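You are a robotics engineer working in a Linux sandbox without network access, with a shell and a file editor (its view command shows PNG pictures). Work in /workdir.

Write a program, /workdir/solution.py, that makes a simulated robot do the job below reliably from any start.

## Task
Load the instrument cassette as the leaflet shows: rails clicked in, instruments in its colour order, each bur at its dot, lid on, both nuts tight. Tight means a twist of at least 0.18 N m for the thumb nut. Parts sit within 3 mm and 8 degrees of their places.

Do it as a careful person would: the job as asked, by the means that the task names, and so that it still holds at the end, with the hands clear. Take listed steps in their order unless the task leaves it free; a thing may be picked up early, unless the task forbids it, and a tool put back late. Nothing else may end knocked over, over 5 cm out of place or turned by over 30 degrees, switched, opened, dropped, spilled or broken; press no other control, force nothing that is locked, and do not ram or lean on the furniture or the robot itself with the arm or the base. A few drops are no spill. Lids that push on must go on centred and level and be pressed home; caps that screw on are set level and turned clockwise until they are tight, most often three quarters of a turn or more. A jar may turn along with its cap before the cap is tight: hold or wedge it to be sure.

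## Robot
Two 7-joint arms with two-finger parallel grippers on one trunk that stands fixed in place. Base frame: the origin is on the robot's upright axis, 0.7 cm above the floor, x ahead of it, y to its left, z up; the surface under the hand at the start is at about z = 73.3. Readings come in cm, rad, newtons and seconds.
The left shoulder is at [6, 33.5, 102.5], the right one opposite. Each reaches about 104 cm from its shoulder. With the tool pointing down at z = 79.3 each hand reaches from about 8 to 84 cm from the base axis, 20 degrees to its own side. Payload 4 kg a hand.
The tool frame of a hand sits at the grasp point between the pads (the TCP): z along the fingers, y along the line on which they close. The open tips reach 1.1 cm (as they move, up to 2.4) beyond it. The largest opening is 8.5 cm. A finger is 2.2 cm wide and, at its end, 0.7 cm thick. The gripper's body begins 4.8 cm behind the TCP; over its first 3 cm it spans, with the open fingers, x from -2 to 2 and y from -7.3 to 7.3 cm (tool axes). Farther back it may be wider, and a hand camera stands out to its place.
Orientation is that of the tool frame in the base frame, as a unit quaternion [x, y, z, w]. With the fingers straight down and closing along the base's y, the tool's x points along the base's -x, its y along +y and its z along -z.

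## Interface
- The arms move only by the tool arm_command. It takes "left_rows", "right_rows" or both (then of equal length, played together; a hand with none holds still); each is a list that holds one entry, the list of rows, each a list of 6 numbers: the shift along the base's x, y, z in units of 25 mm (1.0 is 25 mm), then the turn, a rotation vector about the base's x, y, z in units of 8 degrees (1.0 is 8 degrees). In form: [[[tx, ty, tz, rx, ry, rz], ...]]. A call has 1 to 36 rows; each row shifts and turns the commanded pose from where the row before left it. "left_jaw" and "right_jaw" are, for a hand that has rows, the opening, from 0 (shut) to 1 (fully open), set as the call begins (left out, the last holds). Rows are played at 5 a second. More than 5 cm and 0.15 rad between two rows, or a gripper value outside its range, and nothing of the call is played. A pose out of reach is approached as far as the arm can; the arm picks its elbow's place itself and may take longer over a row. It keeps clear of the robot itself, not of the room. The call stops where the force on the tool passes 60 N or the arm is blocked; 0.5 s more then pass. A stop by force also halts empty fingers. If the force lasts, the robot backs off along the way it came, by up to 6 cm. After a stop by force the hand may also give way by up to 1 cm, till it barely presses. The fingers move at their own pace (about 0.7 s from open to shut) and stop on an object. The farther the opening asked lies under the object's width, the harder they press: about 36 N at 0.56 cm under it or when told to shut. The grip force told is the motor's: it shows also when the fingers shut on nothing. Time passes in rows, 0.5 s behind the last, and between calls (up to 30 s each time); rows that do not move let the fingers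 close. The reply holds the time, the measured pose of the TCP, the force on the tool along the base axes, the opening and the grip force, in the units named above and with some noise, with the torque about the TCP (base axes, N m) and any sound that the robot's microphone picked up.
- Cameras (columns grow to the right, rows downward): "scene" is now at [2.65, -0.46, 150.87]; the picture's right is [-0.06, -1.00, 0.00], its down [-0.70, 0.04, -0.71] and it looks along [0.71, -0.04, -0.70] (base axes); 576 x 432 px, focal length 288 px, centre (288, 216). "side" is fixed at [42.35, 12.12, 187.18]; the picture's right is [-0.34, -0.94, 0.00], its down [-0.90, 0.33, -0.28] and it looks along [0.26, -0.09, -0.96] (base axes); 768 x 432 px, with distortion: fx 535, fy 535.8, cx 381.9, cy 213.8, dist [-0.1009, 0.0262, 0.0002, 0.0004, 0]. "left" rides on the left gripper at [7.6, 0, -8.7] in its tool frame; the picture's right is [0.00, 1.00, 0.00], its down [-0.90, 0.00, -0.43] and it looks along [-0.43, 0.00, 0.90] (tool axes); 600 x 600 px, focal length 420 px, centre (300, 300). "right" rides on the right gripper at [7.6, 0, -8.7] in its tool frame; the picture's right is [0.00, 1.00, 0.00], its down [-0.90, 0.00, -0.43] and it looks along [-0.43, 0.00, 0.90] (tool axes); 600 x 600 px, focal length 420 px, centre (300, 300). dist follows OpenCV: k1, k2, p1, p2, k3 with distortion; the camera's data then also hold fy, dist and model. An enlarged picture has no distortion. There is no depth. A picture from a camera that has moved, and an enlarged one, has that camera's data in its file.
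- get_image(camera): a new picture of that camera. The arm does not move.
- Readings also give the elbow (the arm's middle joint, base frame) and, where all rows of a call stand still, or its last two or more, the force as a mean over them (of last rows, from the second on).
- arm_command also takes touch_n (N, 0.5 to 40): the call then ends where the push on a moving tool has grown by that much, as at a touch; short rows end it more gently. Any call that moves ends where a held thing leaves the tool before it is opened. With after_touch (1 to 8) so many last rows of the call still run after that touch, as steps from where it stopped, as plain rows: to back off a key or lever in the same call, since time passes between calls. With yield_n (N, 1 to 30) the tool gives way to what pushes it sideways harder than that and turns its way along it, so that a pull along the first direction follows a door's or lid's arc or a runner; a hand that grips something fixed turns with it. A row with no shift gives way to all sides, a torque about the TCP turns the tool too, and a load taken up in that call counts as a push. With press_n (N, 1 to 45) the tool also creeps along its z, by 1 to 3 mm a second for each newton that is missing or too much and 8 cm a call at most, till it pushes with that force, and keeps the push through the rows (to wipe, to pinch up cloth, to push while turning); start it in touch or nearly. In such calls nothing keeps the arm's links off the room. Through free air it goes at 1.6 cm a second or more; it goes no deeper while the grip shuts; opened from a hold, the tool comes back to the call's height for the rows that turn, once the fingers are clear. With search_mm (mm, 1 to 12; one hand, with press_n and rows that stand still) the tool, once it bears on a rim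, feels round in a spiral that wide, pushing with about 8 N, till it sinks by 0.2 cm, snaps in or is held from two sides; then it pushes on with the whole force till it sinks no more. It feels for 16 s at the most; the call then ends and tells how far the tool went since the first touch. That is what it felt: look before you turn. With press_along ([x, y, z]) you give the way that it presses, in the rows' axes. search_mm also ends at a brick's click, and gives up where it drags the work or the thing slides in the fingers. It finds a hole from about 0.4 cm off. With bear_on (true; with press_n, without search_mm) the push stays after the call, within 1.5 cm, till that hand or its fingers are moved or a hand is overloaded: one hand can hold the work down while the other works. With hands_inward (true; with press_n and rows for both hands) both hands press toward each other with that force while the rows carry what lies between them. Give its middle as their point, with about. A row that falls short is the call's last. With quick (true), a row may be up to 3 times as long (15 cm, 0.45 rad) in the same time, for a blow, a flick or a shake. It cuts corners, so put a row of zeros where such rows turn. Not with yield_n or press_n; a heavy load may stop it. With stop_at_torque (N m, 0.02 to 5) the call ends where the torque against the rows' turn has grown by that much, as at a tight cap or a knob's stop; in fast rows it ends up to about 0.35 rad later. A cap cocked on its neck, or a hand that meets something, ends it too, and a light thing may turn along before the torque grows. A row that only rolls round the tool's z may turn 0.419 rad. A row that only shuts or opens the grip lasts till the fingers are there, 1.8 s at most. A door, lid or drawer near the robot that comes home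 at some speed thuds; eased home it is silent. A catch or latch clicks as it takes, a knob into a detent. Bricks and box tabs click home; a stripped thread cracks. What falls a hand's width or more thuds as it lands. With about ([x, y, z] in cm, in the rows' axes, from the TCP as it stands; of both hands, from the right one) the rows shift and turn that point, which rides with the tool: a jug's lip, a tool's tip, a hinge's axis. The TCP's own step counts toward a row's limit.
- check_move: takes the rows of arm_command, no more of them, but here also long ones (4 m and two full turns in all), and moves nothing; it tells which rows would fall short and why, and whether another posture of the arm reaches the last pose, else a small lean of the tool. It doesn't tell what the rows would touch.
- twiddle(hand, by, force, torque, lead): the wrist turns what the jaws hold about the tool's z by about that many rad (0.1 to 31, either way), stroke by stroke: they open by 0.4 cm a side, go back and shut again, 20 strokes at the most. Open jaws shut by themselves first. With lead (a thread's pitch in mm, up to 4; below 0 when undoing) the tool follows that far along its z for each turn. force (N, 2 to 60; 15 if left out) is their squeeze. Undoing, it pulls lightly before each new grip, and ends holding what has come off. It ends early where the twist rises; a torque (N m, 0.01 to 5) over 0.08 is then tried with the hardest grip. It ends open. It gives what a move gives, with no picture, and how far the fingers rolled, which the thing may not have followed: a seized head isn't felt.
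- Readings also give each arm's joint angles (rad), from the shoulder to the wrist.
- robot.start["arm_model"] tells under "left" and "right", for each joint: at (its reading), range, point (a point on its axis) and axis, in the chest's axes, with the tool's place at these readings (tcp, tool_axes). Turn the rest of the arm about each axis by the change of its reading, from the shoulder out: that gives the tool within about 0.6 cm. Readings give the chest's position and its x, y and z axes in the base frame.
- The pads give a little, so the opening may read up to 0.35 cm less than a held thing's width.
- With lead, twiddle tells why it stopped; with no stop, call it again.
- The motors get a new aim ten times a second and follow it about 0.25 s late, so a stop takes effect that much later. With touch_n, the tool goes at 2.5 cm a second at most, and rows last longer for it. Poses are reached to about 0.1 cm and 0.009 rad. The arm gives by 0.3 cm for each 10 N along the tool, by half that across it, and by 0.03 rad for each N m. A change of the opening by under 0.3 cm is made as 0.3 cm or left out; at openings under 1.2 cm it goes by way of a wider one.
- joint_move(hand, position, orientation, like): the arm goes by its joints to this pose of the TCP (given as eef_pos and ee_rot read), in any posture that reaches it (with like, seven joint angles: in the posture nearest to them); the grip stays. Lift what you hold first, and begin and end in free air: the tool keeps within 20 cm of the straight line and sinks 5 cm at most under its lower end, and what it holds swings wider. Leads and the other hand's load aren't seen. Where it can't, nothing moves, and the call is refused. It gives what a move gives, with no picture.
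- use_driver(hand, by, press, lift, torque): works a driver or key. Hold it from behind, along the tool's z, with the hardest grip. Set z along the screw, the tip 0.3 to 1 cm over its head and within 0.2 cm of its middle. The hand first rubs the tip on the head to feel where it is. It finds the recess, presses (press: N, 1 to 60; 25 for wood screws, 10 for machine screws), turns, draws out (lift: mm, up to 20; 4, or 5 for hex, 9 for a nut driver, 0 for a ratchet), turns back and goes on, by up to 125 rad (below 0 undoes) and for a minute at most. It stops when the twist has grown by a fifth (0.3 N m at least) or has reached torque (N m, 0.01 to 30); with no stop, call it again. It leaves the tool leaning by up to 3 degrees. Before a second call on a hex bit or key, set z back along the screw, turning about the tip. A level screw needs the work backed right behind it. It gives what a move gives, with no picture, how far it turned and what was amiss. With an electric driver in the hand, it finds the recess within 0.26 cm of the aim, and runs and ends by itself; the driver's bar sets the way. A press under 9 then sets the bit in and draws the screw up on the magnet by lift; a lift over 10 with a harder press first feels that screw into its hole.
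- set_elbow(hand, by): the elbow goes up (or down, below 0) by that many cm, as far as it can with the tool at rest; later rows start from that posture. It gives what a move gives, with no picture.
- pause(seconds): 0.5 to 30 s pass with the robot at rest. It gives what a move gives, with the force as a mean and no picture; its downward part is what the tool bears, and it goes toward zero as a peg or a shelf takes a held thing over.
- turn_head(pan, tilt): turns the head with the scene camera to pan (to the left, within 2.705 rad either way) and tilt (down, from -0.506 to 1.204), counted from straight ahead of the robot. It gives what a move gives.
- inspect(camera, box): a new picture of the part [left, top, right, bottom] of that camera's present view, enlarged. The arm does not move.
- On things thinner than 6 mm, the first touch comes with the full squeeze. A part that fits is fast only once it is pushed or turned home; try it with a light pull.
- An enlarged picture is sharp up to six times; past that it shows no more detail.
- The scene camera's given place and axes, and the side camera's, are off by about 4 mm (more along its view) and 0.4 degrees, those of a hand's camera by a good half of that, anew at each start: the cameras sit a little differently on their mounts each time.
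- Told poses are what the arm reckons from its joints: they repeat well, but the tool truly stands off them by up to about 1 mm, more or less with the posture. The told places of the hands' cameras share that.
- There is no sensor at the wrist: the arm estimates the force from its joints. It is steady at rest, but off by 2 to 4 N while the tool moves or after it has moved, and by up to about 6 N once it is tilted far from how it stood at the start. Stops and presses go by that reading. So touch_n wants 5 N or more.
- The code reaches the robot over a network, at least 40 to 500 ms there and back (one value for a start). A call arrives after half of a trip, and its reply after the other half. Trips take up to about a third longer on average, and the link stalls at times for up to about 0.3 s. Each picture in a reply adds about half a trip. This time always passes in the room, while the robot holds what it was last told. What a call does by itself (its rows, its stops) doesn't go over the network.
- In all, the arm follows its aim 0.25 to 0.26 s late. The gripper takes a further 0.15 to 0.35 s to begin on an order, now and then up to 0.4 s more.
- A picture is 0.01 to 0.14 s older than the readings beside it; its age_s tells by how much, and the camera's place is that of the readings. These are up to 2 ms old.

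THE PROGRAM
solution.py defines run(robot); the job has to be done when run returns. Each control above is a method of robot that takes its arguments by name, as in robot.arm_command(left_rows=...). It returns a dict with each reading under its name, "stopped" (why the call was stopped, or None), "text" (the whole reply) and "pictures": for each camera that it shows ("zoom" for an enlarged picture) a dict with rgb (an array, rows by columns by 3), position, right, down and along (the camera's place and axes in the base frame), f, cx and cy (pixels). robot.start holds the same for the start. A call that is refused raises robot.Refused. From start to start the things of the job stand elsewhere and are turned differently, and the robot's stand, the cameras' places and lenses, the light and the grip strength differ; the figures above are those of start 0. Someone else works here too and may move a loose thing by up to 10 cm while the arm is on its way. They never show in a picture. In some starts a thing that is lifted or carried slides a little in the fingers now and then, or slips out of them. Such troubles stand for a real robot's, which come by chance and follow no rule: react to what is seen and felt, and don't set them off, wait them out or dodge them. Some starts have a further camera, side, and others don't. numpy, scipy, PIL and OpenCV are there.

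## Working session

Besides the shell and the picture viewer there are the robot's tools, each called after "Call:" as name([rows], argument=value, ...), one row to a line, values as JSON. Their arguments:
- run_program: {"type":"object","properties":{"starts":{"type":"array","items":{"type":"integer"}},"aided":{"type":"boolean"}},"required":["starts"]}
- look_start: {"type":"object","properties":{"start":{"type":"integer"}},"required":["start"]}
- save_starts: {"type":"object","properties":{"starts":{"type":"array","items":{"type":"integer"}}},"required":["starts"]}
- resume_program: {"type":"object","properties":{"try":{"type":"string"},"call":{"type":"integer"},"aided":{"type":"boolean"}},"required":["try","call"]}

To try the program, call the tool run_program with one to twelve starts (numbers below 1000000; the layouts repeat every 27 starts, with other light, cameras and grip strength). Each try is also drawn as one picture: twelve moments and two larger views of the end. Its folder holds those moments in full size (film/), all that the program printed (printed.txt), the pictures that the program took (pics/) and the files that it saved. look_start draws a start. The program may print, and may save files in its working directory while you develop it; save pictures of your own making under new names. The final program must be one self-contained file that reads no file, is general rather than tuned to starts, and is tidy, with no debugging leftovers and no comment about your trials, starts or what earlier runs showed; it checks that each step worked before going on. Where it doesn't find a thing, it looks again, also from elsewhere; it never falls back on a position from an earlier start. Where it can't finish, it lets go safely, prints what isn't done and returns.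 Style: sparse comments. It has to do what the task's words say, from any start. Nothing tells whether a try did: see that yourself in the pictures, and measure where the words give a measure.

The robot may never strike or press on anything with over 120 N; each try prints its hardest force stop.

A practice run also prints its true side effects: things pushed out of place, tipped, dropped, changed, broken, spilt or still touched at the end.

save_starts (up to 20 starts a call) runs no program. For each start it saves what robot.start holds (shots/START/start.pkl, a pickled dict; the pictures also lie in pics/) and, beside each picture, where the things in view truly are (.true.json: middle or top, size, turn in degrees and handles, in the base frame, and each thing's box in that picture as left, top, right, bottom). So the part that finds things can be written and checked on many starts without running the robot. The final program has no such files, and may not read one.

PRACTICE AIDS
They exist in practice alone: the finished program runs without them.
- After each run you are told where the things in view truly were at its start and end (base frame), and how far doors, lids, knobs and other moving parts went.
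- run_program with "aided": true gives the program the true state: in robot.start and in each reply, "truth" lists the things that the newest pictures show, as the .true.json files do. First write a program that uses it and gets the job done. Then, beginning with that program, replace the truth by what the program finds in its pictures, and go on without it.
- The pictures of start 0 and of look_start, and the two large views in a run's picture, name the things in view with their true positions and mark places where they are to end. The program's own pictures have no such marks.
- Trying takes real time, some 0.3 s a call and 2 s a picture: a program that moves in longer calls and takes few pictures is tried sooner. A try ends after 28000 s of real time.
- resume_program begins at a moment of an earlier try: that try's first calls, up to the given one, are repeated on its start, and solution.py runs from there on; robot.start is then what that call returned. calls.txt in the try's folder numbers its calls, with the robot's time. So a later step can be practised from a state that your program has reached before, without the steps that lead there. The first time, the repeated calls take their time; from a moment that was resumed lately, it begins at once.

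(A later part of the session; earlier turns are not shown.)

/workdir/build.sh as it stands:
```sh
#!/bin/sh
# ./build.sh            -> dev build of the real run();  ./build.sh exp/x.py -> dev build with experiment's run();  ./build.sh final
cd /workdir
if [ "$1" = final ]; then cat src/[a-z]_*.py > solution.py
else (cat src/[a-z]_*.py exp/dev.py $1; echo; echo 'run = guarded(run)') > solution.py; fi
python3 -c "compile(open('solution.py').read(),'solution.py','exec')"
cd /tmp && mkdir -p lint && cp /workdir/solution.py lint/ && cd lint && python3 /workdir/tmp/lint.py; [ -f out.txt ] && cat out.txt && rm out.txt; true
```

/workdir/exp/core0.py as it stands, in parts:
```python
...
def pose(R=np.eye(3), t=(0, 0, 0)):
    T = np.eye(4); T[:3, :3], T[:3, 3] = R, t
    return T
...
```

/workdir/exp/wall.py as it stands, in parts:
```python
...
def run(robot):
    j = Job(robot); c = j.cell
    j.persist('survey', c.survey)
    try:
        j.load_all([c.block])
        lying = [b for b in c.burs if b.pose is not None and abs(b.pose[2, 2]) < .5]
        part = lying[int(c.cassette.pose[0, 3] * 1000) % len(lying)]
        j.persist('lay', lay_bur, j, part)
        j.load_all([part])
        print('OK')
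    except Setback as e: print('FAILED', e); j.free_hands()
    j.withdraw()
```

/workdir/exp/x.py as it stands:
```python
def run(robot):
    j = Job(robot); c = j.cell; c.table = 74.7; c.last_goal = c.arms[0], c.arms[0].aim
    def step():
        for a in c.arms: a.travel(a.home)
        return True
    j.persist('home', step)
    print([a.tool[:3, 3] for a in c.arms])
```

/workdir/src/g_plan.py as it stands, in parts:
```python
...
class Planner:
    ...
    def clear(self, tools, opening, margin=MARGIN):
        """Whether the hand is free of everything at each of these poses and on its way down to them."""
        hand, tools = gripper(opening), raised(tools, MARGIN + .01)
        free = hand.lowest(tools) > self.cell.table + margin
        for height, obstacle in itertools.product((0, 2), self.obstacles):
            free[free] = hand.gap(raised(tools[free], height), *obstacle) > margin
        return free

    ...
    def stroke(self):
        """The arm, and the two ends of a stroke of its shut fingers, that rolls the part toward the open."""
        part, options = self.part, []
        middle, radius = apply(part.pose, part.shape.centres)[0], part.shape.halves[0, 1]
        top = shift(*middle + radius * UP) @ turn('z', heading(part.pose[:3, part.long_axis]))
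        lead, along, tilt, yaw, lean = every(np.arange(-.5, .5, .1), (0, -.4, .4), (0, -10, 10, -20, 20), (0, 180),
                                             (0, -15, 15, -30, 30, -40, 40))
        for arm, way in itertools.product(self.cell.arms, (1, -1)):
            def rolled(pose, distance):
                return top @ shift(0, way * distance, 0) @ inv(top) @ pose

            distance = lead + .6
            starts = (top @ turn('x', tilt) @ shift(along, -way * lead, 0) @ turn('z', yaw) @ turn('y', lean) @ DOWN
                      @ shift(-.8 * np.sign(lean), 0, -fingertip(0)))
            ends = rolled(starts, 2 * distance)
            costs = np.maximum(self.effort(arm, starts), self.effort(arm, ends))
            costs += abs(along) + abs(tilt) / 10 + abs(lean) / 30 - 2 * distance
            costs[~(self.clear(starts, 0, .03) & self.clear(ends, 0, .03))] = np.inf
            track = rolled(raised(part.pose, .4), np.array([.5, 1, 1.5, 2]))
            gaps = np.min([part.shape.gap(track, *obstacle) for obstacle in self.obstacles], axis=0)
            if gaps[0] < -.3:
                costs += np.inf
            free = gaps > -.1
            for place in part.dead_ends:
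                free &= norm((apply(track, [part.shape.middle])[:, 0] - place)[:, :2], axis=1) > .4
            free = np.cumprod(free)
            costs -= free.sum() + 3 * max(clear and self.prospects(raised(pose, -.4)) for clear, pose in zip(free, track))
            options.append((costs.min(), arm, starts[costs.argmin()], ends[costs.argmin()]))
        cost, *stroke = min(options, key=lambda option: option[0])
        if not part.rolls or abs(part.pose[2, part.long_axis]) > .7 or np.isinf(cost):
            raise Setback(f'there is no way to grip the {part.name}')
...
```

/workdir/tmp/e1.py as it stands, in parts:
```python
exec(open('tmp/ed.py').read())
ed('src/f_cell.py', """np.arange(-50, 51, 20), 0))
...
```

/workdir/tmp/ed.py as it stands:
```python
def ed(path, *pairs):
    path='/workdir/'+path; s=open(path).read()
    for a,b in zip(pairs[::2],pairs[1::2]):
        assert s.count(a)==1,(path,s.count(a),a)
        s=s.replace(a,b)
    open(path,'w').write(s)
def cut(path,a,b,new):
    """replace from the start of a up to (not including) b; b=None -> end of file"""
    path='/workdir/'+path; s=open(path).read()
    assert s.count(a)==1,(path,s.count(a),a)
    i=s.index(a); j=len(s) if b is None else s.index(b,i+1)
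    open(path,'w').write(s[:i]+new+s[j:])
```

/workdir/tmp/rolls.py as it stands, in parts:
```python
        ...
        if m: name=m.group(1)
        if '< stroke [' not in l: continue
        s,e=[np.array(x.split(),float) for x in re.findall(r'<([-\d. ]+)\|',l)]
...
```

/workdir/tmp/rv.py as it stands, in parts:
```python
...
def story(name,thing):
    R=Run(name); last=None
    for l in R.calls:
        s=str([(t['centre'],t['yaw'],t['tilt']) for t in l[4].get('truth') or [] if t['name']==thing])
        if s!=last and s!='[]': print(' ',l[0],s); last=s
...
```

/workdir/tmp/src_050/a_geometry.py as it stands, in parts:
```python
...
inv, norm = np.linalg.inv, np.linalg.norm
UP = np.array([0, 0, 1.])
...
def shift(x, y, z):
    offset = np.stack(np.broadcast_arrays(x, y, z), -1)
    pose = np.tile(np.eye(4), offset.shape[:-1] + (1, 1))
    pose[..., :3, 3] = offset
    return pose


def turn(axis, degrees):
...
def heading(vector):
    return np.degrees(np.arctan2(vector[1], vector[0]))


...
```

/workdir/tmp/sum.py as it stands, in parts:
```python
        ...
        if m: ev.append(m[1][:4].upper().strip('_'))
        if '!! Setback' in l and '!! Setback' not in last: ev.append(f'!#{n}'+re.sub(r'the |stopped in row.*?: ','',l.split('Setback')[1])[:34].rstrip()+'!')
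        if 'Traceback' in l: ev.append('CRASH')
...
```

```bash
cd /workdir; python3 - <<'E'
exec(open('tmp/ed.py').read())
ed('src/g_plan.py',
"""            costs[~(self.clear(starts, 0, .03) & self.clear(ends, 0, .03))] = np.inf
""","",
"""            if gaps[0] < -.3:
                costs += np.inf
""","""            costs[~(self.clear(starts, 0, .03) & self.clear(ends, 0, .03) & (gaps[0] > -.3))] = np.inf
""")
E
sed -n '/def stroke/,$p' src/g_plan.py | sed -n 12,28p; ./build.sh exp/wall.py
```

```text
            distance = lead + .6
            starts = (top @ turn('x', tilt) @ shift(along, -way * lead, 0) @ turn('z', yaw) @ turn('y', lean) @ DOWN
                      @ shift(-.8 * np.sign(lean), 0, -fingertip(0)))
            ends = rolled(starts, 2 * distance)
            costs = np.maximum(self.effort(arm, starts), self.effort(arm, ends))
            costs += abs(along) + abs(tilt) / 10 + abs(lean) / 30 - 2 * distance
            track = rolled(raised(part.pose, .4), np.array([.5, 1, 1.5, 2]))
            gaps = np.min([part.shape.gap(track, *obstacle) for obstacle in self.obstacles], axis=0)
            costs[~(self.clear(starts, 0, .03) & self.clear(ends, 0, .03) & (gaps[0] > -.3))] = np.inf
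            free = gaps > -.1
            for place in part.dead_ends:
                free &= norm((apply(track, [part.shape.middle])[:, 0] - place)[:, :2], axis=1) > .4
            free = np.cumprod(free)
            costs -= free.sum() + 3 * max(clear and self.prospects(raised(pose, -.4)) for clear, pose in zip(free, track))
            options.append((costs.min(), arm, starts[costs.argmin()], ends[costs.argmin()]))
        cost, *stroke = min(options, key=lambda option: option[0])
        if not part.rolls or abs(part.pose[2, part.long_axis]) > .7 or np.isinf(cost):
lint ok
```

Call:
run_program(starts=[0,2,7,25], aided=true)

```text
start 0: the program ran to its end; ended at 374 s after 175 calls; force stops 0; side effects: none; picture: runs/052_start0/film.png
truly, at the start (base frame, cm): instrument cassette middle [67.0, 2.4, 75.1], turned -99.0 degrees; tapered bur middle [76.6, -24.4, 74.6], turned 36.0 degrees; diamond bur middle [77.2, -46.1, 73.8], turned 73.0 degrees; ceramic bur middle [75.1, -36.7, 74.5], turned -53.0 degrees; coarse sanding bur middle [79.4, -27.2, 75.9], turned -97.0 degrees; fine sanding bur middle [80.5, -18.8, 75.9], turned -97.0 degrees; polishing bur middle [76.1, -30.8, 74.6], turned -137.0 degrees; bur block middle [62.7, -40.6, 74.9], turned -158.0 degrees; blunt probe middle [65.5, -24.0, 75.3], turned -97.0 degrees; small curette middle [73.4, -25.0, 75.3], turned -97.0 degrees; groove file middle [57.6, -23.0, 75.3], turned -97.0 degrees; edge lifter middle [69.5, -24.5, 75.3], turned -97.0 degrees; packing spatula middle [61.5, -23.5, 75.3], turned -97.0 degrees; cassette lid middle [78.6, 34.8, 76.7], turned -97.0 degrees; silicone rail middle [63.2, 40.3, 75.0], turned -7.0 degrees; silicone rail middle [68.0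, 39.7, 75.0], turned -7.0 degrees
truly, at the end (base frame, cm): instrument cassette middle [67.0, 2.4, 75.1], turned -99.0 degrees; tapered bur middle [73.5, 6.7, 75.9], turned 75.0 degrees; diamond bur middle [77.2, -46.1, 73.8], turned 73.0 degrees; ceramic bur middle [75.1, -36.7, 74.5], turned -53.0 degrees; coarse sanding bur middle [79.4, -27.2, 75.9], turned -97.0 degrees; fine sanding bur middle [80.5, -18.8, 75.9], turned -97.0 degrees; polishing bur middle [76.1, -30.8, 74.6], turned -137.0 degrees; bur block middle [72.7, 1.1, 74.6], turned -99.0 degrees; blunt probe middle [65.5, -24.0, 75.3], turned -97.0 degrees; small curette middle [73.4, -25.0, 75.3], turned -97.0 degrees; groove file middle [57.6, -23.0, 75.3], turned -97.0 degrees; edge lifter middle [69.5, -24.5, 75.3], turned -97.0 degrees; packing spatula middle [61.5, -23.5, 75.3], turned -97.0 degrees; cassette lid middle [78.6, 34.8, 76.7], turned -97.0 degrees; silicone rail middle [63.2, 40.3, 75.0], turned -7.0 degrees; silicone rail middle [68.0, 39.7, 75.0], turned -7.0 degrees
grey bur gap 0.01
OK

start 2: the program ran to its end; ended at 472 s after 200 calls; force stops 0; side effects: none; picture: runs/052_start2/film.png
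truly, at the start (base frame, cm): instrument cassette middle [53.9, 2.6, 75.4], turned -88.0 degrees; tapered bur middle [76.6, -21.2, 74.1], turned 19.0 degrees; diamond bur middle [71.5, -41.6, 74.9], turned 177.0 degrees; ceramic bur middle [70.1, -34.7, 74.7], turned 44.0 degrees; coarse sanding bur middle [71.1, -27.5, 75.0], turned 180.0 degrees; fine sanding bur middle [73.4, -20.4, 76.1], turned -90.0 degrees; polishing bur middle [75.9, -31.8, 74.9], turned -150.0 degrees; bur block middle [61.3, -44.7, 75.1], turned 38.0 degrees; blunt probe middle [59.3, -27.5, 75.6], turned -90.0 degrees; small curette middle [67.3, -27.4, 75.6], turned -90.0 degrees; groove file middle [51.3, -27.5, 75.6], turned -90.0 degrees; edge lifter middle [63.3, -27.4, 75.6], turned -90.0 degrees; packing spatula middle [55.3, -27.5, 75.6], turned -90.0 degrees; cassette lid middle [67.0, 33.5, 76.9], turned -90.0 degrees; silicone rail middle [46.6, 38.6, 74.8], turned -179.0 degrees; silicone rail middle [55.8, 36.9, 75.3], turned 0.0 degrees
truly, at the end (base frame, cm): instrument cassette middle [53.9, 2.6, 75.4], turned -88.0 degrees; tapered bur middle [76.6, -21.2, 74.1], turned 19.0 degrees; diamond bur middle [71.5, -41.6, 74.9], turned 177.0 degrees; ceramic bur middle [70.1, -34.7, 74.7], turned 44.0 degrees; coarse sanding bur middle [71.1, -27.5, 75.0], turned 180.0 degrees; fine sanding bur middle [73.4, -20.4, 76.1], turned -90.0 degrees; polishing bur middle [59.9, -2.4, 76.1], turned -55.0 degrees; bur block middle [59.7, 2.5, 74.8], turned -88.0 degrees; blunt probe middle [59.3, -27.5, 75.6], turned -90.0 degrees; small curette middle [67.3, -27.4, 75.6], turned -90.0 degrees; groove file middle [51.3, -27.5, 75.6], turned -90.0 degrees; edge lifter middle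 [63.3, -27.4, 75.6], turned -90.0 degrees; packing spatula middle [55.3, -27.5, 75.6], turned -90.0 degrees; cassette lid middle [67.0, 33.5, 76.9], turned -90.0 degrees; silicone rail middle [46.6, 38.6, 74.8], turned -179.0 degrees; silicone rail middle [55.8, 36.9, 75.3], turned 0.0 degrees
black bur gap 0.0
black bur: the fingers met something on the way to the black bur
OK

start 7: the program ran to its end; ended at 536 s after 252 calls; force stops 0; side effects: none; picture: runs/052_start7/film.png
truly, at the start (base frame, cm): instrument cassette middle [64.0, 6.9, 76.3], turned -102.0 degrees; tapered bur middle [80.1, -21.8, 77.1], turned -93.0 degrees; diamond bur middle [79.0, -42.5, 75.0], turned -108.0 degrees; ceramic bur middle [79.3, -34.4, 77.1], turned -93.0 degrees; coarse sanding bur middle [75.9, -21.3, 76.0], turned -2.0 degrees; fine sanding bur middle [81.1, -13.0, 75.1], turned -105.0 degrees; polishing bur middle [79.6, -30.2, 77.1], turned -93.0 degrees; bur block middle [65.5, -39.8, 76.1], turned -14.0 degrees; blunt probe middle [65.7, -23.8, 76.5], turned -93.0 degrees; small curette middle [73.7, -24.2, 76.5], turned -93.0 degrees; groove file middle [57.7, -23.3, 76.5], turned -93.0 degrees; edge lifter middle [69.7, -24.0, 76.5], turned -93.0 degrees; packing spatula middle [61.7, -23.5, 76.5], turned -93.0 degrees; cassette lid middle [78.6, 39.2, 77.9], turned -93.0 degrees; silicone rail middle [55.7, 49.8, 75.1], turned 162.0 degrees; silicone rail middle [65.6, 47.3, 75.9], turned -167.0 degrees
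truly, at the end (base frame, cm): instrument cassette middle [64.0, 6.9, 76.3], turned -102.0 degrees; diamond bur middle [55.7, 8.7, 75.0], turned 168.0 degrees; coarse sanding bur middle [75.9, -21.3, 76.0], turned -2.0 degrees; fine sanding bur middle [81.1, -13.0, 75.1], turned -105.0 degrees; bur block middle [69.6, 5.3, 75.8], turned -102.0 degrees; blunt probe middle [65.7, -23.8, 76.5], turned -93.0 degrees; small curette middle [73.7, -24.2, 76.5], turned -93.0 degrees; groove file middle [57.7, -23.3, 76.5], turned -93.0 degrees; edge lifter middle [69.7, -24.0, 76.5], turned -93.0 degrees; packing spatula middle [61.7, -23.5, 76.5], turned -93.0 degrees; cassette lid middle [78.6, 39.2, 77.9], turned -93.0 degrees; silicone rail middle [55.7, 49.8, 75.1], turned 162.0 degrees; silicone rail middle [65.6, 47.3, 75.9], turned -167.0 degrees; thumb nut middle [62.0, 30.2, 77.3], turned 177.0 degrees; thumb nut middle [67.0, 29.9, 77.3], turned 177.0 degrees; cassette left board middle [73.4, 39.5, 75.4], turned -93.0 degrees
gold bur gap 0.07
FAILED no success with the gold bur

start 25: the program ran to its end; ended at 380 s after 164 calls; force stops 0; side effects: none; picture: runs/052_start25/film.png
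truly, at the start (base frame, cm): instrument cassette middle [65.2, 1.0, 76.2], turned -80.0 degrees; tapered bur middle [80.0, -26.7, 76.9], turned -91.0 degrees; diamond bur middle [74.7, -45.8, 75.7], turned -80.0 degrees; ceramic bur middle [78.0, -41.3, 75.6], turned 179.0 degrees; coarse sanding bur middle [77.7, -30.9, 75.8], turned 169.0 degrees; fine sanding bur middle [77.9, -22.7, 75.7], turned -171.0 degrees; polishing bur middle [79.9, -35.1, 77.0], turned -91.0 degrees; bur block middle [65.4, -43.0, 75.9], turned -1.0 degrees; blunt probe middle [65.8, -29.2, 76.4], turned -91.0 degrees; small curette middle [73.8, -29.4, 76.4], turned -91.0 degrees; groove file middle [57.8, -29.1, 76.4], turned -91.0 degrees; edge lifter middle [69.8, -29.3, 76.4], turned -91.0 degrees; packing spatula middle [61.8, -29.1, 76.4], turned -91.0 degrees; cassette lid middle [72.8, 31.5, 77.7], turned -90.0 degrees; silicone rail middle [52.0, 35.2, 75.0], turned 5.0 degrees; silicone rail middle [61.6, 34.9, 76.1], turned 0.0 degrees
truly, at the end (base frame, cm): instrument cassette middle [65.2, 1.0, 76.2], turned -80.0 degrees; diamond bur middle [74.7, -45.8, 75.7], turned -80.0 degrees; coarse sanding bur middle [77.7, -30.9, 75.8], turned 169.0 degrees; fine sanding bur middle [71.4, -1.1, 77.0], turned 150.0 degrees; bur block middle [71.0, 1.6, 75.6], turned -80.0 degrees; blunt probe middle [65.8, -29.2, 76.4], turned -91.0 degrees; small curette middle [73.8, -29.4, 76.4], turned -91.0 degrees; groove file middle [57.8, -29.1, 76.4], turned -91.0 degrees; edge lifter middle [69.8, -29.3, 76.4], turned -91.0 degrees; packing spatula middle [61.8, -29.1, 76.4], turned -91.0 degrees; cassette lid middle [72.8, 31.5, 77.7], turned -90.0 degrees; silicone rail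 middle [52.0, 35.2, 75.0], turned 5.0 degrees; silicone rail middle [61.6, 34.9, 76.1], turned 0.0 degrees; thumb nut middle [56.9, 21.4, 77.2], turned -180.0 degrees; thumb nut middle [61.9, 21.4, 77.2], turned -180.0 degrees; cassette left board middle [67.6, 31.4, 75.3], turned -90.0 degrees
pink bur gap 0.03
OK
```

```bash
cd /workdir; for s in 7 0 2 25; do echo == $s; grep -h "< stroke" runs/052_start$s/out.txt | sed 's/  */ /g; s/< stroke//' | cut -c1-110 | head -7; done; grep -h "> roll" -A3 runs/052_start7/out.txt | grep "rows" | sed 's/  */ /g; s/stops so far.*//' | cut -c1-100 | sed -n 7,12p; python3 -c "
exec(open('tmp/rv.py').read()); story('052_start7','diamond bur')" | tail -6
```

```text
== 7
  [left,<55.29 7.82 78.09 |-180.0 0.0 -102.6>,<54.51 7.99 78.09 |-180.0 0.0 -102.6>] 3.4s
  [left,<55.23 7.93 78.07 |180.0 0.0 -102.7>,<54.64 8.06 78.07 |-180.0 0.0 -102.7>] 3.3s
  [left,<55.23 7.91 78.07 |-180.0 0.0 -102.7>,<54.65 8.04 78.07 |-180.0 0.0 -102.7>] 3.6s
  [left,<55.15 7.94 78.06 |-180.0 0.0 -102.6>,<54.76 8.02 78.06 |-180.0 0.0 -102.6>] 3.4s
  [left,<55.24 7.91 78.07 |-180.0 0.0 -102.7>,<54.66 8.04 78.07 |-180.0 0.0 -102.7>] 3.6s
  [left,<55.22 7.92 78.06 |-180.0 0.0 -102.7>,<54.64 8.05 78.06 |-180.0 0.0 -102.7>] 3.5s
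  [left,<55.24 7.93 78.06 |-180.0 0.0 -102.8>,<54.65 8.06 78.06 |-180.0 0.0 -102.8>] 3.6s
== 0
  [left,<57.96 4.93 76.59 |170.0 0.0 86.5>,<57.56 4.95 76.59 |170.0 0.0 86.5>] 3.3s
  [left,<58.04 5.51 76.74 |169.7 -14.8 89.4>,<57.44 5.54 76.74 |169.7 -14.8 89.4>] 4.6s
  [left,<58.05 4.89 76.80 |180.0 0.0 85.3>,<57.65 4.92 76.80 |180.0 0.0 85.3>] 3.8s
  [left,<58.00 4.94 76.69 |180.0 0.0 85.2>,<57.40 4.99 76.69 |180.0 0.0 85.2>] 4.0s
== 2
  [left,<44.75 1.31 76.91 |-170.0 0.0 -88.1>,<44.15 1.29 76.91 |-170.0 0.0 -88.1>] 4.6s
  [left,<44.72 1.30 76.93 |-170.0 0.0 -88.0>,<44.12 1.28 76.93 |-170.0 0.0 -88.0>] 3.7s
  [right,<45.20 1.14 77.15 |180.0 -15.0 -88.0>,<44.20 1.11 77.15 |180.0 -15.0 -88.0>] 3.7s
  [left,<44.77 1.28 76.92 |-170.0 0.0 -87.2>,<44.17 1.25 76.92 |-170.0 0.0 -87.2>] 1.0s
  [left,<44.78 1.31 77.01 |180.0 0.0 -87.7>,<44.58 1.30 77.01 |180.0 0.0 -87.7>] 3.9s
== 25
  [right,<77.73 -21.86 78.73 |170.0 0.0 99.2>,<75.76 -22.18 78.73 |170.0 0.0 99.2>] 6.1s
  [left,<56.39 0.31 77.91 |180.0 0.0 99.8>,<55.60 0.18 77.91 |180.0 0.0 99.8>] 3.7s
  [left,<56.38 0.43 77.90 |180.0 0.0 99.5>,<55.39 0.27 77.90 |180.0 0.0 99.5>] 4.4s
 #112 233s l rows=8 jaw=0.00 [55.25 7.88 79.12] F [ 0.3 -2.6 1. ] w 0.0 32.8 
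 #113 236s l rows=8 [55.24 7.89 78.12] F [-1.5 -1.7 7.5] w 0.0 32.7 
 #114 237s l rows=5 [55. 7.94 78.11] F [ 3.3 -2.4 4.9] w 0.0 32.9 
 #123 257s l rows=8 jaw=0.00 [55.17 7.95 79.08] F [ 1. -2.1 0.3] w 0.0 33.1 
 #124 260s l rows=8 [55.24 7.9 78.13] F [-0.4 -2. 7.9] w 0.0 33.3 
 #125 261s l rows=4 [55.08 7.95 78.09] F [ 4.7 -3.2 5.8] w 0.0 33.6 
  3 [([79.0, -42.5, 75.0], -108.0, 90)]
  80 [([55.7, 8.7, 75.0], 168.0, 90)]
```

```bash
cd /workdir; python3 - <<'E'
exec(open('tmp/ed.py').read())
ed('src/g_plan.py',
"""        top = shift(*middle + radius * UP) @ turn('z', heading(part.pose[:3, part.long_axis]))
""","""        in_vain = sum(norm(place - part.centre) < .3 for place in part.dead_ends)
        top = shift(*middle + (radius - in_vain % 4 * .1) * UP) @ turn('z', heading(part.pose[:3, part.long_axis]))
""",
'''        """The arm, and the two ends of a stroke of its shut fingers, that rolls the part toward the open."""
''','''        """The arm, and the two ends of a stroke of its shut fingers, that rolls the part toward the open.

        A stroke that left the part where it was is followed by a deeper one.
        """
''')
E
./build.sh exp/wall.py
```

```text
lint ok
```

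Call:
run_program(starts=[7,34,23], aided=true)

```text
start 7: the program ran to its end; ended at 338 s after 166 calls; force stops 0; side effects: none; picture: runs/053_start7/film.png
truly, at the start (base frame, cm): instrument cassette middle [64.0, 6.9, 76.3], turned -102.0 degrees; tapered bur middle [80.1, -21.8, 77.1], turned -93.0 degrees; diamond bur middle [79.0, -42.5, 75.0], turned -108.0 degrees; ceramic bur middle [79.3, -34.4, 77.1], turned -93.0 degrees; coarse sanding bur middle [75.9, -21.3, 76.0], turned -2.0 degrees; fine sanding bur middle [81.1, -13.0, 75.1], turned -105.0 degrees; polishing bur middle [79.6, -30.2, 77.1], turned -93.0 degrees; bur block middle [65.5, -39.8, 76.1], turned -14.0 degrees; blunt probe middle [65.7, -23.8, 76.5], turned -93.0 degrees; small curette middle [73.7, -24.2, 76.5], turned -93.0 degrees; groove file middle [57.7, -23.3, 76.5], turned -93.0 degrees; edge lifter middle [69.7, -24.0, 76.5], turned -93.0 degrees; packing spatula middle [61.7, -23.5, 76.5], turned -93.0 degrees; cassette lid middle [78.6, 39.2, 77.9], turned -93.0 degrees; silicone rail middle [55.7, 49.8, 75.1], turned 162.0 degrees; silicone rail middle [65.6, 47.3, 75.9], turned -167.0 degrees
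truly, at the end (base frame, cm): instrument cassette middle [64.0, 6.9, 76.3], turned -102.0 degrees; diamond bur middle [79.0, -42.5, 75.0], turned -108.0 degrees; coarse sanding bur middle [69.4, 4.6, 77.1], turned -126.0 degrees; fine sanding bur middle [81.1, -13.0, 75.1], turned -105.0 degrees; bur block middle [69.5, 5.3, 75.8], turned -102.0 degrees; blunt probe middle [65.7, -23.8, 76.5], turned -93.0 degrees; small curette middle [73.6, -24.2, 76.5], turned -93.0 degrees; groove file middle [57.7, -23.3, 76.5], turned -93.0 degrees; edge lifter middle [69.7, -24.0, 76.5], turned -93.0 degrees; packing spatula middle [61.7, -23.5, 76.5], turned -93.0 degrees; cassette lid middle [78.6, 39.2, 77.9], turned -93.0 degrees; silicone rail middle [55.7, 49.8, 75.1], turned 162.0 degrees; silicone rail middle [65.6, 47.3, 75.9], turned -167.0 degrees; thumb nut middle [62.0, 30.2, 77.3], turned 177.0 degrees; thumb nut middle [67.0, 29.9, 77.3], turned 177.0 degrees; cassette left board middle [73.4, 39.5, 75.4], turned -93.0 degrees
lay: the fingers met something on the way to the brown bur
brown bur gap -0.02
OK

start 34: the program ran to its end; ended at 348 s after 167 calls; force stops 0; side effects: none; picture: runs/053_start34/film.png
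truly, at the start (base frame, cm): instrument cassette middle [64.0, 6.9, 75.0], turned -102.0 degrees; tapered bur middle [80.1, -21.8, 75.8], turned -93.0 degrees; diamond bur middle [79.0, -42.5, 73.7], turned -108.0 degrees; ceramic bur middle [79.3, -34.4, 75.8], turned -93.0 degrees; coarse sanding bur middle [75.9, -21.3, 74.7], turned -2.0 degrees; fine sanding bur middle [81.1, -13.0, 73.8], turned -105.0 degrees; polishing bur middle [79.6, -30.2, 75.8], turned -93.0 degrees; bur block middle [65.5, -39.8, 74.8], turned -14.0 degrees; blunt probe middle [65.7, -23.8, 75.2], turned -93.0 degrees; small curette middle [73.7, -24.2, 75.2], turned -93.0 degrees; groove file middle [57.7, -23.3, 75.2], turned -93.0 degrees; edge lifter middle [69.7, -24.0, 75.2], turned -93.0 degrees; packing spatula middle [61.7, -23.5, 75.2], turned -93.0 degrees; cassette lid middle [78.6, 39.2, 76.6], turned -93.0 degrees; silicone rail middle [55.7, 49.8, 73.8], turned 162.0 degrees; silicone rail middle [65.6, 47.3, 74.6], turned -167.0 degrees
truly, at the end (base frame, cm): instrument cassette middle [64.1, 6.9, 75.0], turned -102.0 degrees; coarse sanding bur middle [69.6, 4.7, 75.8], turned -162.0 degrees; bur block middle [69.8, 5.3, 74.5], turned -102.0 degrees; blunt probe middle [65.4, -23.8, 75.2], turned -93.0 degrees; small curette middle [73.3, -24.2, 75.2], turned -93.0 degrees; groove file middle [57.5, -23.4, 75.2], turned -93.0 degrees; edge lifter middle [69.4, -24.0, 75.2], turned -93.0 degrees; packing spatula middle [61.5, -23.6, 75.2], turned -93.0 degrees; cassette lid middle [78.6, 39.2, 76.6], turned -93.0 degrees; silicone rail middle [55.7, 49.8, 73.8], turned 162.0 degrees; silicone rail middle [65.6, 47.3, 74.6], turned -167.0 degrees; thumb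 nut middle [62.0, 30.2, 76.0], turned 177.0 degrees; thumb nut middle [67.0, 29.9, 76.0], turned 177.0 degrees
bur block: the bur block is no longer where it was
lay: the fingers met something on the way to the brown bur
brown bur gap -0.02
OK

start 23: the program ran to its end; ended at 304 s after 151 calls; force stops 0; side effects: none; picture: runs/053_start23/film.png
truly, at the start (base frame, cm): instrument cassette middle [60.1, -0.7, 75.7], turned -90.0 degrees; tapered bur middle [79.3, -22.7, 76.4], turned -88.0 degrees; diamond bur middle [78.8, -41.3, 76.4], turned -128.0 degrees; ceramic bur middle [79.8, -35.3, 76.4], turned -88.0 degrees; coarse sanding bur middle [77.1, -27.8, 75.3], turned -155.0 degrees; fine sanding bur middle [80.2, -13.3, 74.4], turned 104.0 degrees; polishing bur middle [76.4, -32.3, 75.2], turned 159.0 degrees; bur block middle [65.6, -39.8, 75.4], turned 2.0 degrees; blunt probe middle [65.2, -26.0, 75.9], turned -88.0 degrees; small curette middle [73.2, -25.7, 75.9], turned -88.0 degrees; groove file middle [57.2, -26.3, 75.9], turned -88.0 degrees; edge lifter middle [69.2, -25.8, 75.9], turned -88.0 degrees; packing spatula middle [61.2, -26.1, 75.9], turned -88.0 degrees; cassette lid middle [68.9, 38.9, 77.2], turned -89.0 degrees; silicone rail middle [45.2, 46.4, 74.5], turned 42.0 degrees; silicone rail middle [54.7, 43.8, 75.3], turned 11.0 degrees
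truly, at the end (base frame, cm): instrument cassette middle [60.1, -0.7, 75.7], turned -90.0 degrees; coarse sanding bur middle [77.0, -27.8, 75.3], turned -155.0 degrees; fine sanding bur middle [65.9, -3.9, 76.4], turned -122.0 degrees; polishing bur middle [76.4, -32.3, 75.2], turned 159.0 degrees; bur block middle [65.8, -1.2, 75.1], turned -90.0 degrees; blunt probe middle [65.2, -26.0, 75.9], turned -88.0 degrees; small curette middle [73.2, -25.7, 75.9], turned -88.0 degrees; groove file middle [57.2, -26.3, 75.9], turned -88.0 degrees; edge lifter middle [69.2, -25.8, 75.9], turned -88.0 degrees; packing spatula middle [61.2, -26.1, 75.9], turned -88.0 degrees; cassette lid middle [68.9, 38.9, 77.2], turned -89.0 degrees; silicone rail middle [45.2, 46.4, 74.5], turned 42.0 degrees; silicone rail middle [54.7, 43.8, 75.3], turned 11.0 degrees; thumb nut middle [53.1, 28.6, 76.7], turned -179.0 degrees; thumb nut middle [58.1, 28.7, 76.7], turned -179.0 degrees; cassette left board middle [63.7, 38.8, 74.8], turned -89.0 degrees
pink bur gap -0.05
OK
```

```bash
cd /workdir; for s in 053_start7 053_start34 052_start2; do grep -v '~fit\|offset' runs/$s/out.txt | grep -m1 -B6 "Setback the fingers met" | sed 's/  */ /g; s/stops so far.*//; s/stopped in row.*/STOP/' | cut -c1-170; done; python3 - <<'E'
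exec(open('tmp/ed.py').read())
ed('exp/wall.py',"part = lying[int(c.cassette.pose[0, 3] * 1000) % len(lying)]","part = c.burs[1]")
E
./build.sh exp/wall.py
```

```text
 #59 102s r rows=6 [ 62.36 -16.3 87.83] F [-0.2 1. 1.3] w 8.51 0.0 
 < examine True 7.2s
 > take brown bur
 #61 109s r rows=23 jaw=0.41 [ 75.98 -22.8 80.62] F [-0.7 0.7 0. ] w 3.51 0.0 
 #63 111s r rows=5 jaw=0.20 [ 75.95 -22.78 79.55] F [-1. 0.3 0.1] w 1.7 0.2 
 #64 113s r rows=7 touch_n=8 [ 76.2 -22.75 78.75] F [-0.8 0.5 0.5] w 1.7 0.1 STOP
 !! Setback the fingers met something on the way to the brown bur
 #71 132s r rows=6 [ 62.32 -16.35 86.41] F [ 0.6 0. -1.6] w 8.51 0.0 
 < examine True 8.1s
 > take brown bur
 #73 136s r rows=9 jaw=0.41 [ 75.99 -22.91 79.02] F [ 0.9 0.8 -0.6] w 3.52 0.0 
 #75 139s r rows=5 jaw=0.20 [ 75.94 -22.91 77.9 ] F [1.6 1.2 0.4] w 1.73 0.2 
 #76 141s r rows=7 touch_n=8 [ 76.17 -22.93 76.87] F [4.3 0.9 5.1] w 1.68 0.0 
 !! Setback the fingers met something on the way to the brown bur
 > best
 < best Plan(left c7.2 w3.5 g<-1.88 -0.50 1.77 |90.0 0.0 90.0> t<44.62 2.18 76.04 |-177.9 0.0 2.3> to<40.49 2.28 76.05 |180.0 0.0 45.0>) 3.6s
 > take black bur
 #148 362s l rows=16 jaw=0.51 [44.59 2.1 78.54] F [-0.1 0.9 -1. ] w 4.31 0.0 
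 #150 365s l rows=5 jaw=0.51 [44.74 2.19 77.56] F [-0.6 1.5 0.3] w 4.31 0.0 
 #151 366s l rows=7 touch_n=8 [44.75 2.17 77.49] F [0.6 1.5 1.7] w 4.31 0.8 STOP
 !! Setback the fingers met something on the way to the black bur
lint ok
```

Call:
run_program(starts=[7,34], aided=true)

```text
start 7: the program ran to its end; ended at 399 s after 188 calls; force stops 0; side effects: none; picture: runs/054_start7/film.png
truly, at the start (base frame, cm): instrument cassette middle [64.0, 6.9, 76.3], turned -102.0 degrees; tapered bur middle [80.1, -21.8, 77.1], turned -93.0 degrees; diamond bur middle [79.0, -42.5, 75.0], turned -108.0 degrees; ceramic bur middle [79.3, -34.4, 77.1], turned -93.0 degrees; coarse sanding bur middle [75.9, -21.3, 76.0], turned -2.0 degrees; fine sanding bur middle [81.1, -13.0, 75.1], turned -105.0 degrees; polishing bur middle [79.6, -30.2, 77.1], turned -93.0 degrees; bur block middle [65.5, -39.8, 76.1], turned -14.0 degrees; blunt probe middle [65.7, -23.8, 76.5], turned -93.0 degrees; small curette middle [73.7, -24.2, 76.5], turned -93.0 degrees; groove file middle [57.7, -23.3, 76.5], turned -93.0 degrees; edge lifter middle [69.7, -24.0, 76.5], turned -93.0 degrees; packing spatula middle [61.7, -23.5, 76.5], turned -93.0 degrees; cassette lid middle [78.6, 39.2, 77.9], turned -93.0 degrees; silicone rail middle [55.7, 49.8, 75.1], turned 162.0 degrees; silicone rail middle [65.6, 47.3, 75.9], turned -167.0 degrees
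truly, at the end (base frame, cm): instrument cassette middle [64.0, 6.9, 76.3], turned -102.0 degrees; diamond bur middle [70.4, 8.8, 77.1], turned 0.0 degrees; coarse sanding bur middle [75.9, -21.3, 76.0], turned -2.0 degrees; fine sanding bur middle [81.1, -13.0, 75.1], turned -105.0 degrees; bur block middle [69.6, 5.3, 75.8], turned -102.0 degrees; blunt probe middle [65.7, -23.8, 76.5], turned -93.0 degrees; small curette middle [73.7, -24.2, 76.5], turned -93.0 degrees; groove file middle [57.7, -23.3, 76.5], turned -93.0 degrees; edge lifter middle [69.7, -24.0, 76.5], turned -93.0 degrees; packing spatula middle [61.7, -23.5, 76.5], turned -93.0 degrees; cassette lid middle [78.6, 39.2, 77.9], turned -93.0 degrees; silicone rail middle [55.7, 49.8, 75.1], turned 162.0 degrees; silicone rail middle [65.6, 47.3, 75.9], turned -167.0 degrees; thumb nut middle [62.0, 30.2, 77.3], turned 177.0 degrees; thumb nut middle [67.0, 29.9, 77.3], turned 177.0 degrees; cassette left board middle [73.4, 39.5, 75.4], turned -93.0 degrees
gold bur gap 0.05
gold bur: the fingers met something on the way to the gold bur
OK

start 34: the program ran to its end; ended at 379 s after 173 calls; force stops 0; side effects: none; picture: runs/054_start34/film.png
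truly, at the start (base frame, cm): instrument cassette middle [64.0, 6.9, 75.0], turned -102.0 degrees; tapered bur middle [80.1, -21.8, 75.8], turned -93.0 degrees; diamond bur middle [79.0, -42.5, 73.7], turned -108.0 degrees; ceramic bur middle [79.3, -34.4, 75.8], turned -93.0 degrees; coarse sanding bur middle [75.9, -21.3, 74.7], turned -2.0 degrees; fine sanding bur middle [81.1, -13.0, 73.8], turned -105.0 degrees; polishing bur middle [79.6, -30.2, 75.8], turned -93.0 degrees; bur block middle [65.5, -39.8, 74.8], turned -14.0 degrees; blunt probe middle [65.7, -23.8, 75.2], turned -93.0 degrees; small curette middle [73.7, -24.2, 75.2], turned -93.0 degrees; groove file middle [57.7, -23.3, 75.2], turned -93.0 degrees; edge lifter middle [69.7, -24.0, 75.2], turned -93.0 degrees; packing spatula middle [61.7, -23.5, 75.2], turned -93.0 degrees; cassette lid middle [78.6, 39.2, 76.6], turned -93.0 degrees; silicone rail middle [55.7, 49.8, 73.8], turned 162.0 degrees; silicone rail middle [65.6, 47.3, 74.6], turned -167.0 degrees
truly, at the end (base frame, cm): instrument cassette middle [63.9, 6.9, 75.0], turned -102.0 degrees; diamond bur middle [70.3, 8.7, 75.8], turned -143.0 degrees; coarse sanding bur middle [75.9, -21.3, 74.7], turned -2.0 degrees; bur block middle [69.5, 5.3, 74.5], turned -102.0 degrees; blunt probe middle [65.7, -23.8, 75.2], turned -93.0 degrees; small curette middle [73.7, -24.2, 75.2], turned -93.0 degrees; groove file middle [57.7, -23.3, 75.2], turned -93.0 degrees; edge lifter middle [69.7, -24.0, 75.2], turned -93.0 degrees; packing spatula middle [61.7, -23.5, 75.2], turned -93.0 degrees; cassette lid middle [78.6, 39.2, 76.6], turned -93.0 degrees; silicone rail middle [55.7, 49.8, 73.8], turned 162.0 degrees; silicone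 rail middle [65.6, 47.3, 74.6], turned -167.0 degrees; thumb nut middle [62.0, 30.2, 76.0], turned 177.0 degrees; thumb nut middle [67.0, 29.9, 76.0], turned 177.0 degrees
gold bur gap 0.07
OK
```

```bash
cd /workdir; ./build.sh final; grep -n "truth\|pickle\|open(" solution.py | head; awk 'length>124{print FNR": "length}' solution.py; cp solution.py tmp/solution_055.py; cp -r src tmp/src_055; diff tmp/solution_050.py solution.py | grep '^[<>]' | cut -c1-140
```

```text
lint ok
<                 raise Setback(f'the {self.name} arm ' + ('was stopped' if reply['stopped'] else 'does not reach there'))
>                 raise Setback((reply['stopped'] or f'the {self.name} arm does not reach there').split(';')[0])
<         x, side, yaw = every((0, -NOTCH_PITCH, NOTCH_PITCH), (1, -1), (1, -1))
>         x, side, yaw, shallow = every((0, -NOTCH_PITCH, NOTCH_PITCH), (1, -1), (1, -1), (0, 1))
<                       @ shift(-.4 * side * yaw, 0, .8))
>                       @ shift(-(.4 + .7 * shallow) * side * yaw, 0, .8))
<             grasps(in_notches, 3.45, 3.78, .15, 1 + abs(x) / 2, shut=2.9),
>             grasps(in_notches, 3.45, 3.78, .15, 1 + abs(x) / 2 + 10 * shallow, shut=2.9),
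<     entry, snug = .5, True
>     entry, force, snug = .5, 25, True
<         """The grasps by which the arm can take the part at that pose, each as deep as it goes."""
>         """The grasps by which the arm can take the part, and nothing else, at that pose, each as deep as it goes."""
>                 free[free] = self.clear(higher[free], opening - .8, -.05)
<         """The arm, and the two ends of a stroke of its shut fingers, that rolls the part toward the open."""
>         """The arm, and the two ends of a stroke of its shut fingers, that rolls the part toward the open.
> 
>         A stroke that left the part where it was is followed by a deeper one.
>         """
<         top = shift(*middle + radius * UP) @ turn('z', heading(part.pose[:3, part.long_axis]))
<         lead, along, tilt, yaw, lean = every(np.arange(-.3, .5, .1), (0, -.4, .4), (0, -10, 10, -20, 20), (0, 180),
>         in_vain = sum(norm(place - part.centre) < .3 for place in part.dead_ends)
>         top = shift(*middle + (radius - in_vain % 4 * .1) * UP) @ turn('z', heading(part.pose[:3, part.long_axis]))
>         lead, along, tilt, yaw, lean = every(np.arange(-.5, .5, .1), (0, -.4, .4), (0, -10, 10, -20, 20), (0, 180),
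<             costs[~(self.clear(starts, 0, .03) & self.clear(ends, 0, .03))] = np.inf
<             free = np.min([part.shape.gap(track, *obstacle) for obstacle in self.obstacles], axis=0) > -.1
>             gaps = np.min([part.shape.gap(track, *obstacle) for obstacle in self.obstacles], axis=0)
>             costs[~(self.clear(starts, 0, .03) & self.clear(ends, 0, .03) & (gaps[0] > -.3))] = np.inf
>             free = gaps > -.1
>                 cell.follow_cassette()
```

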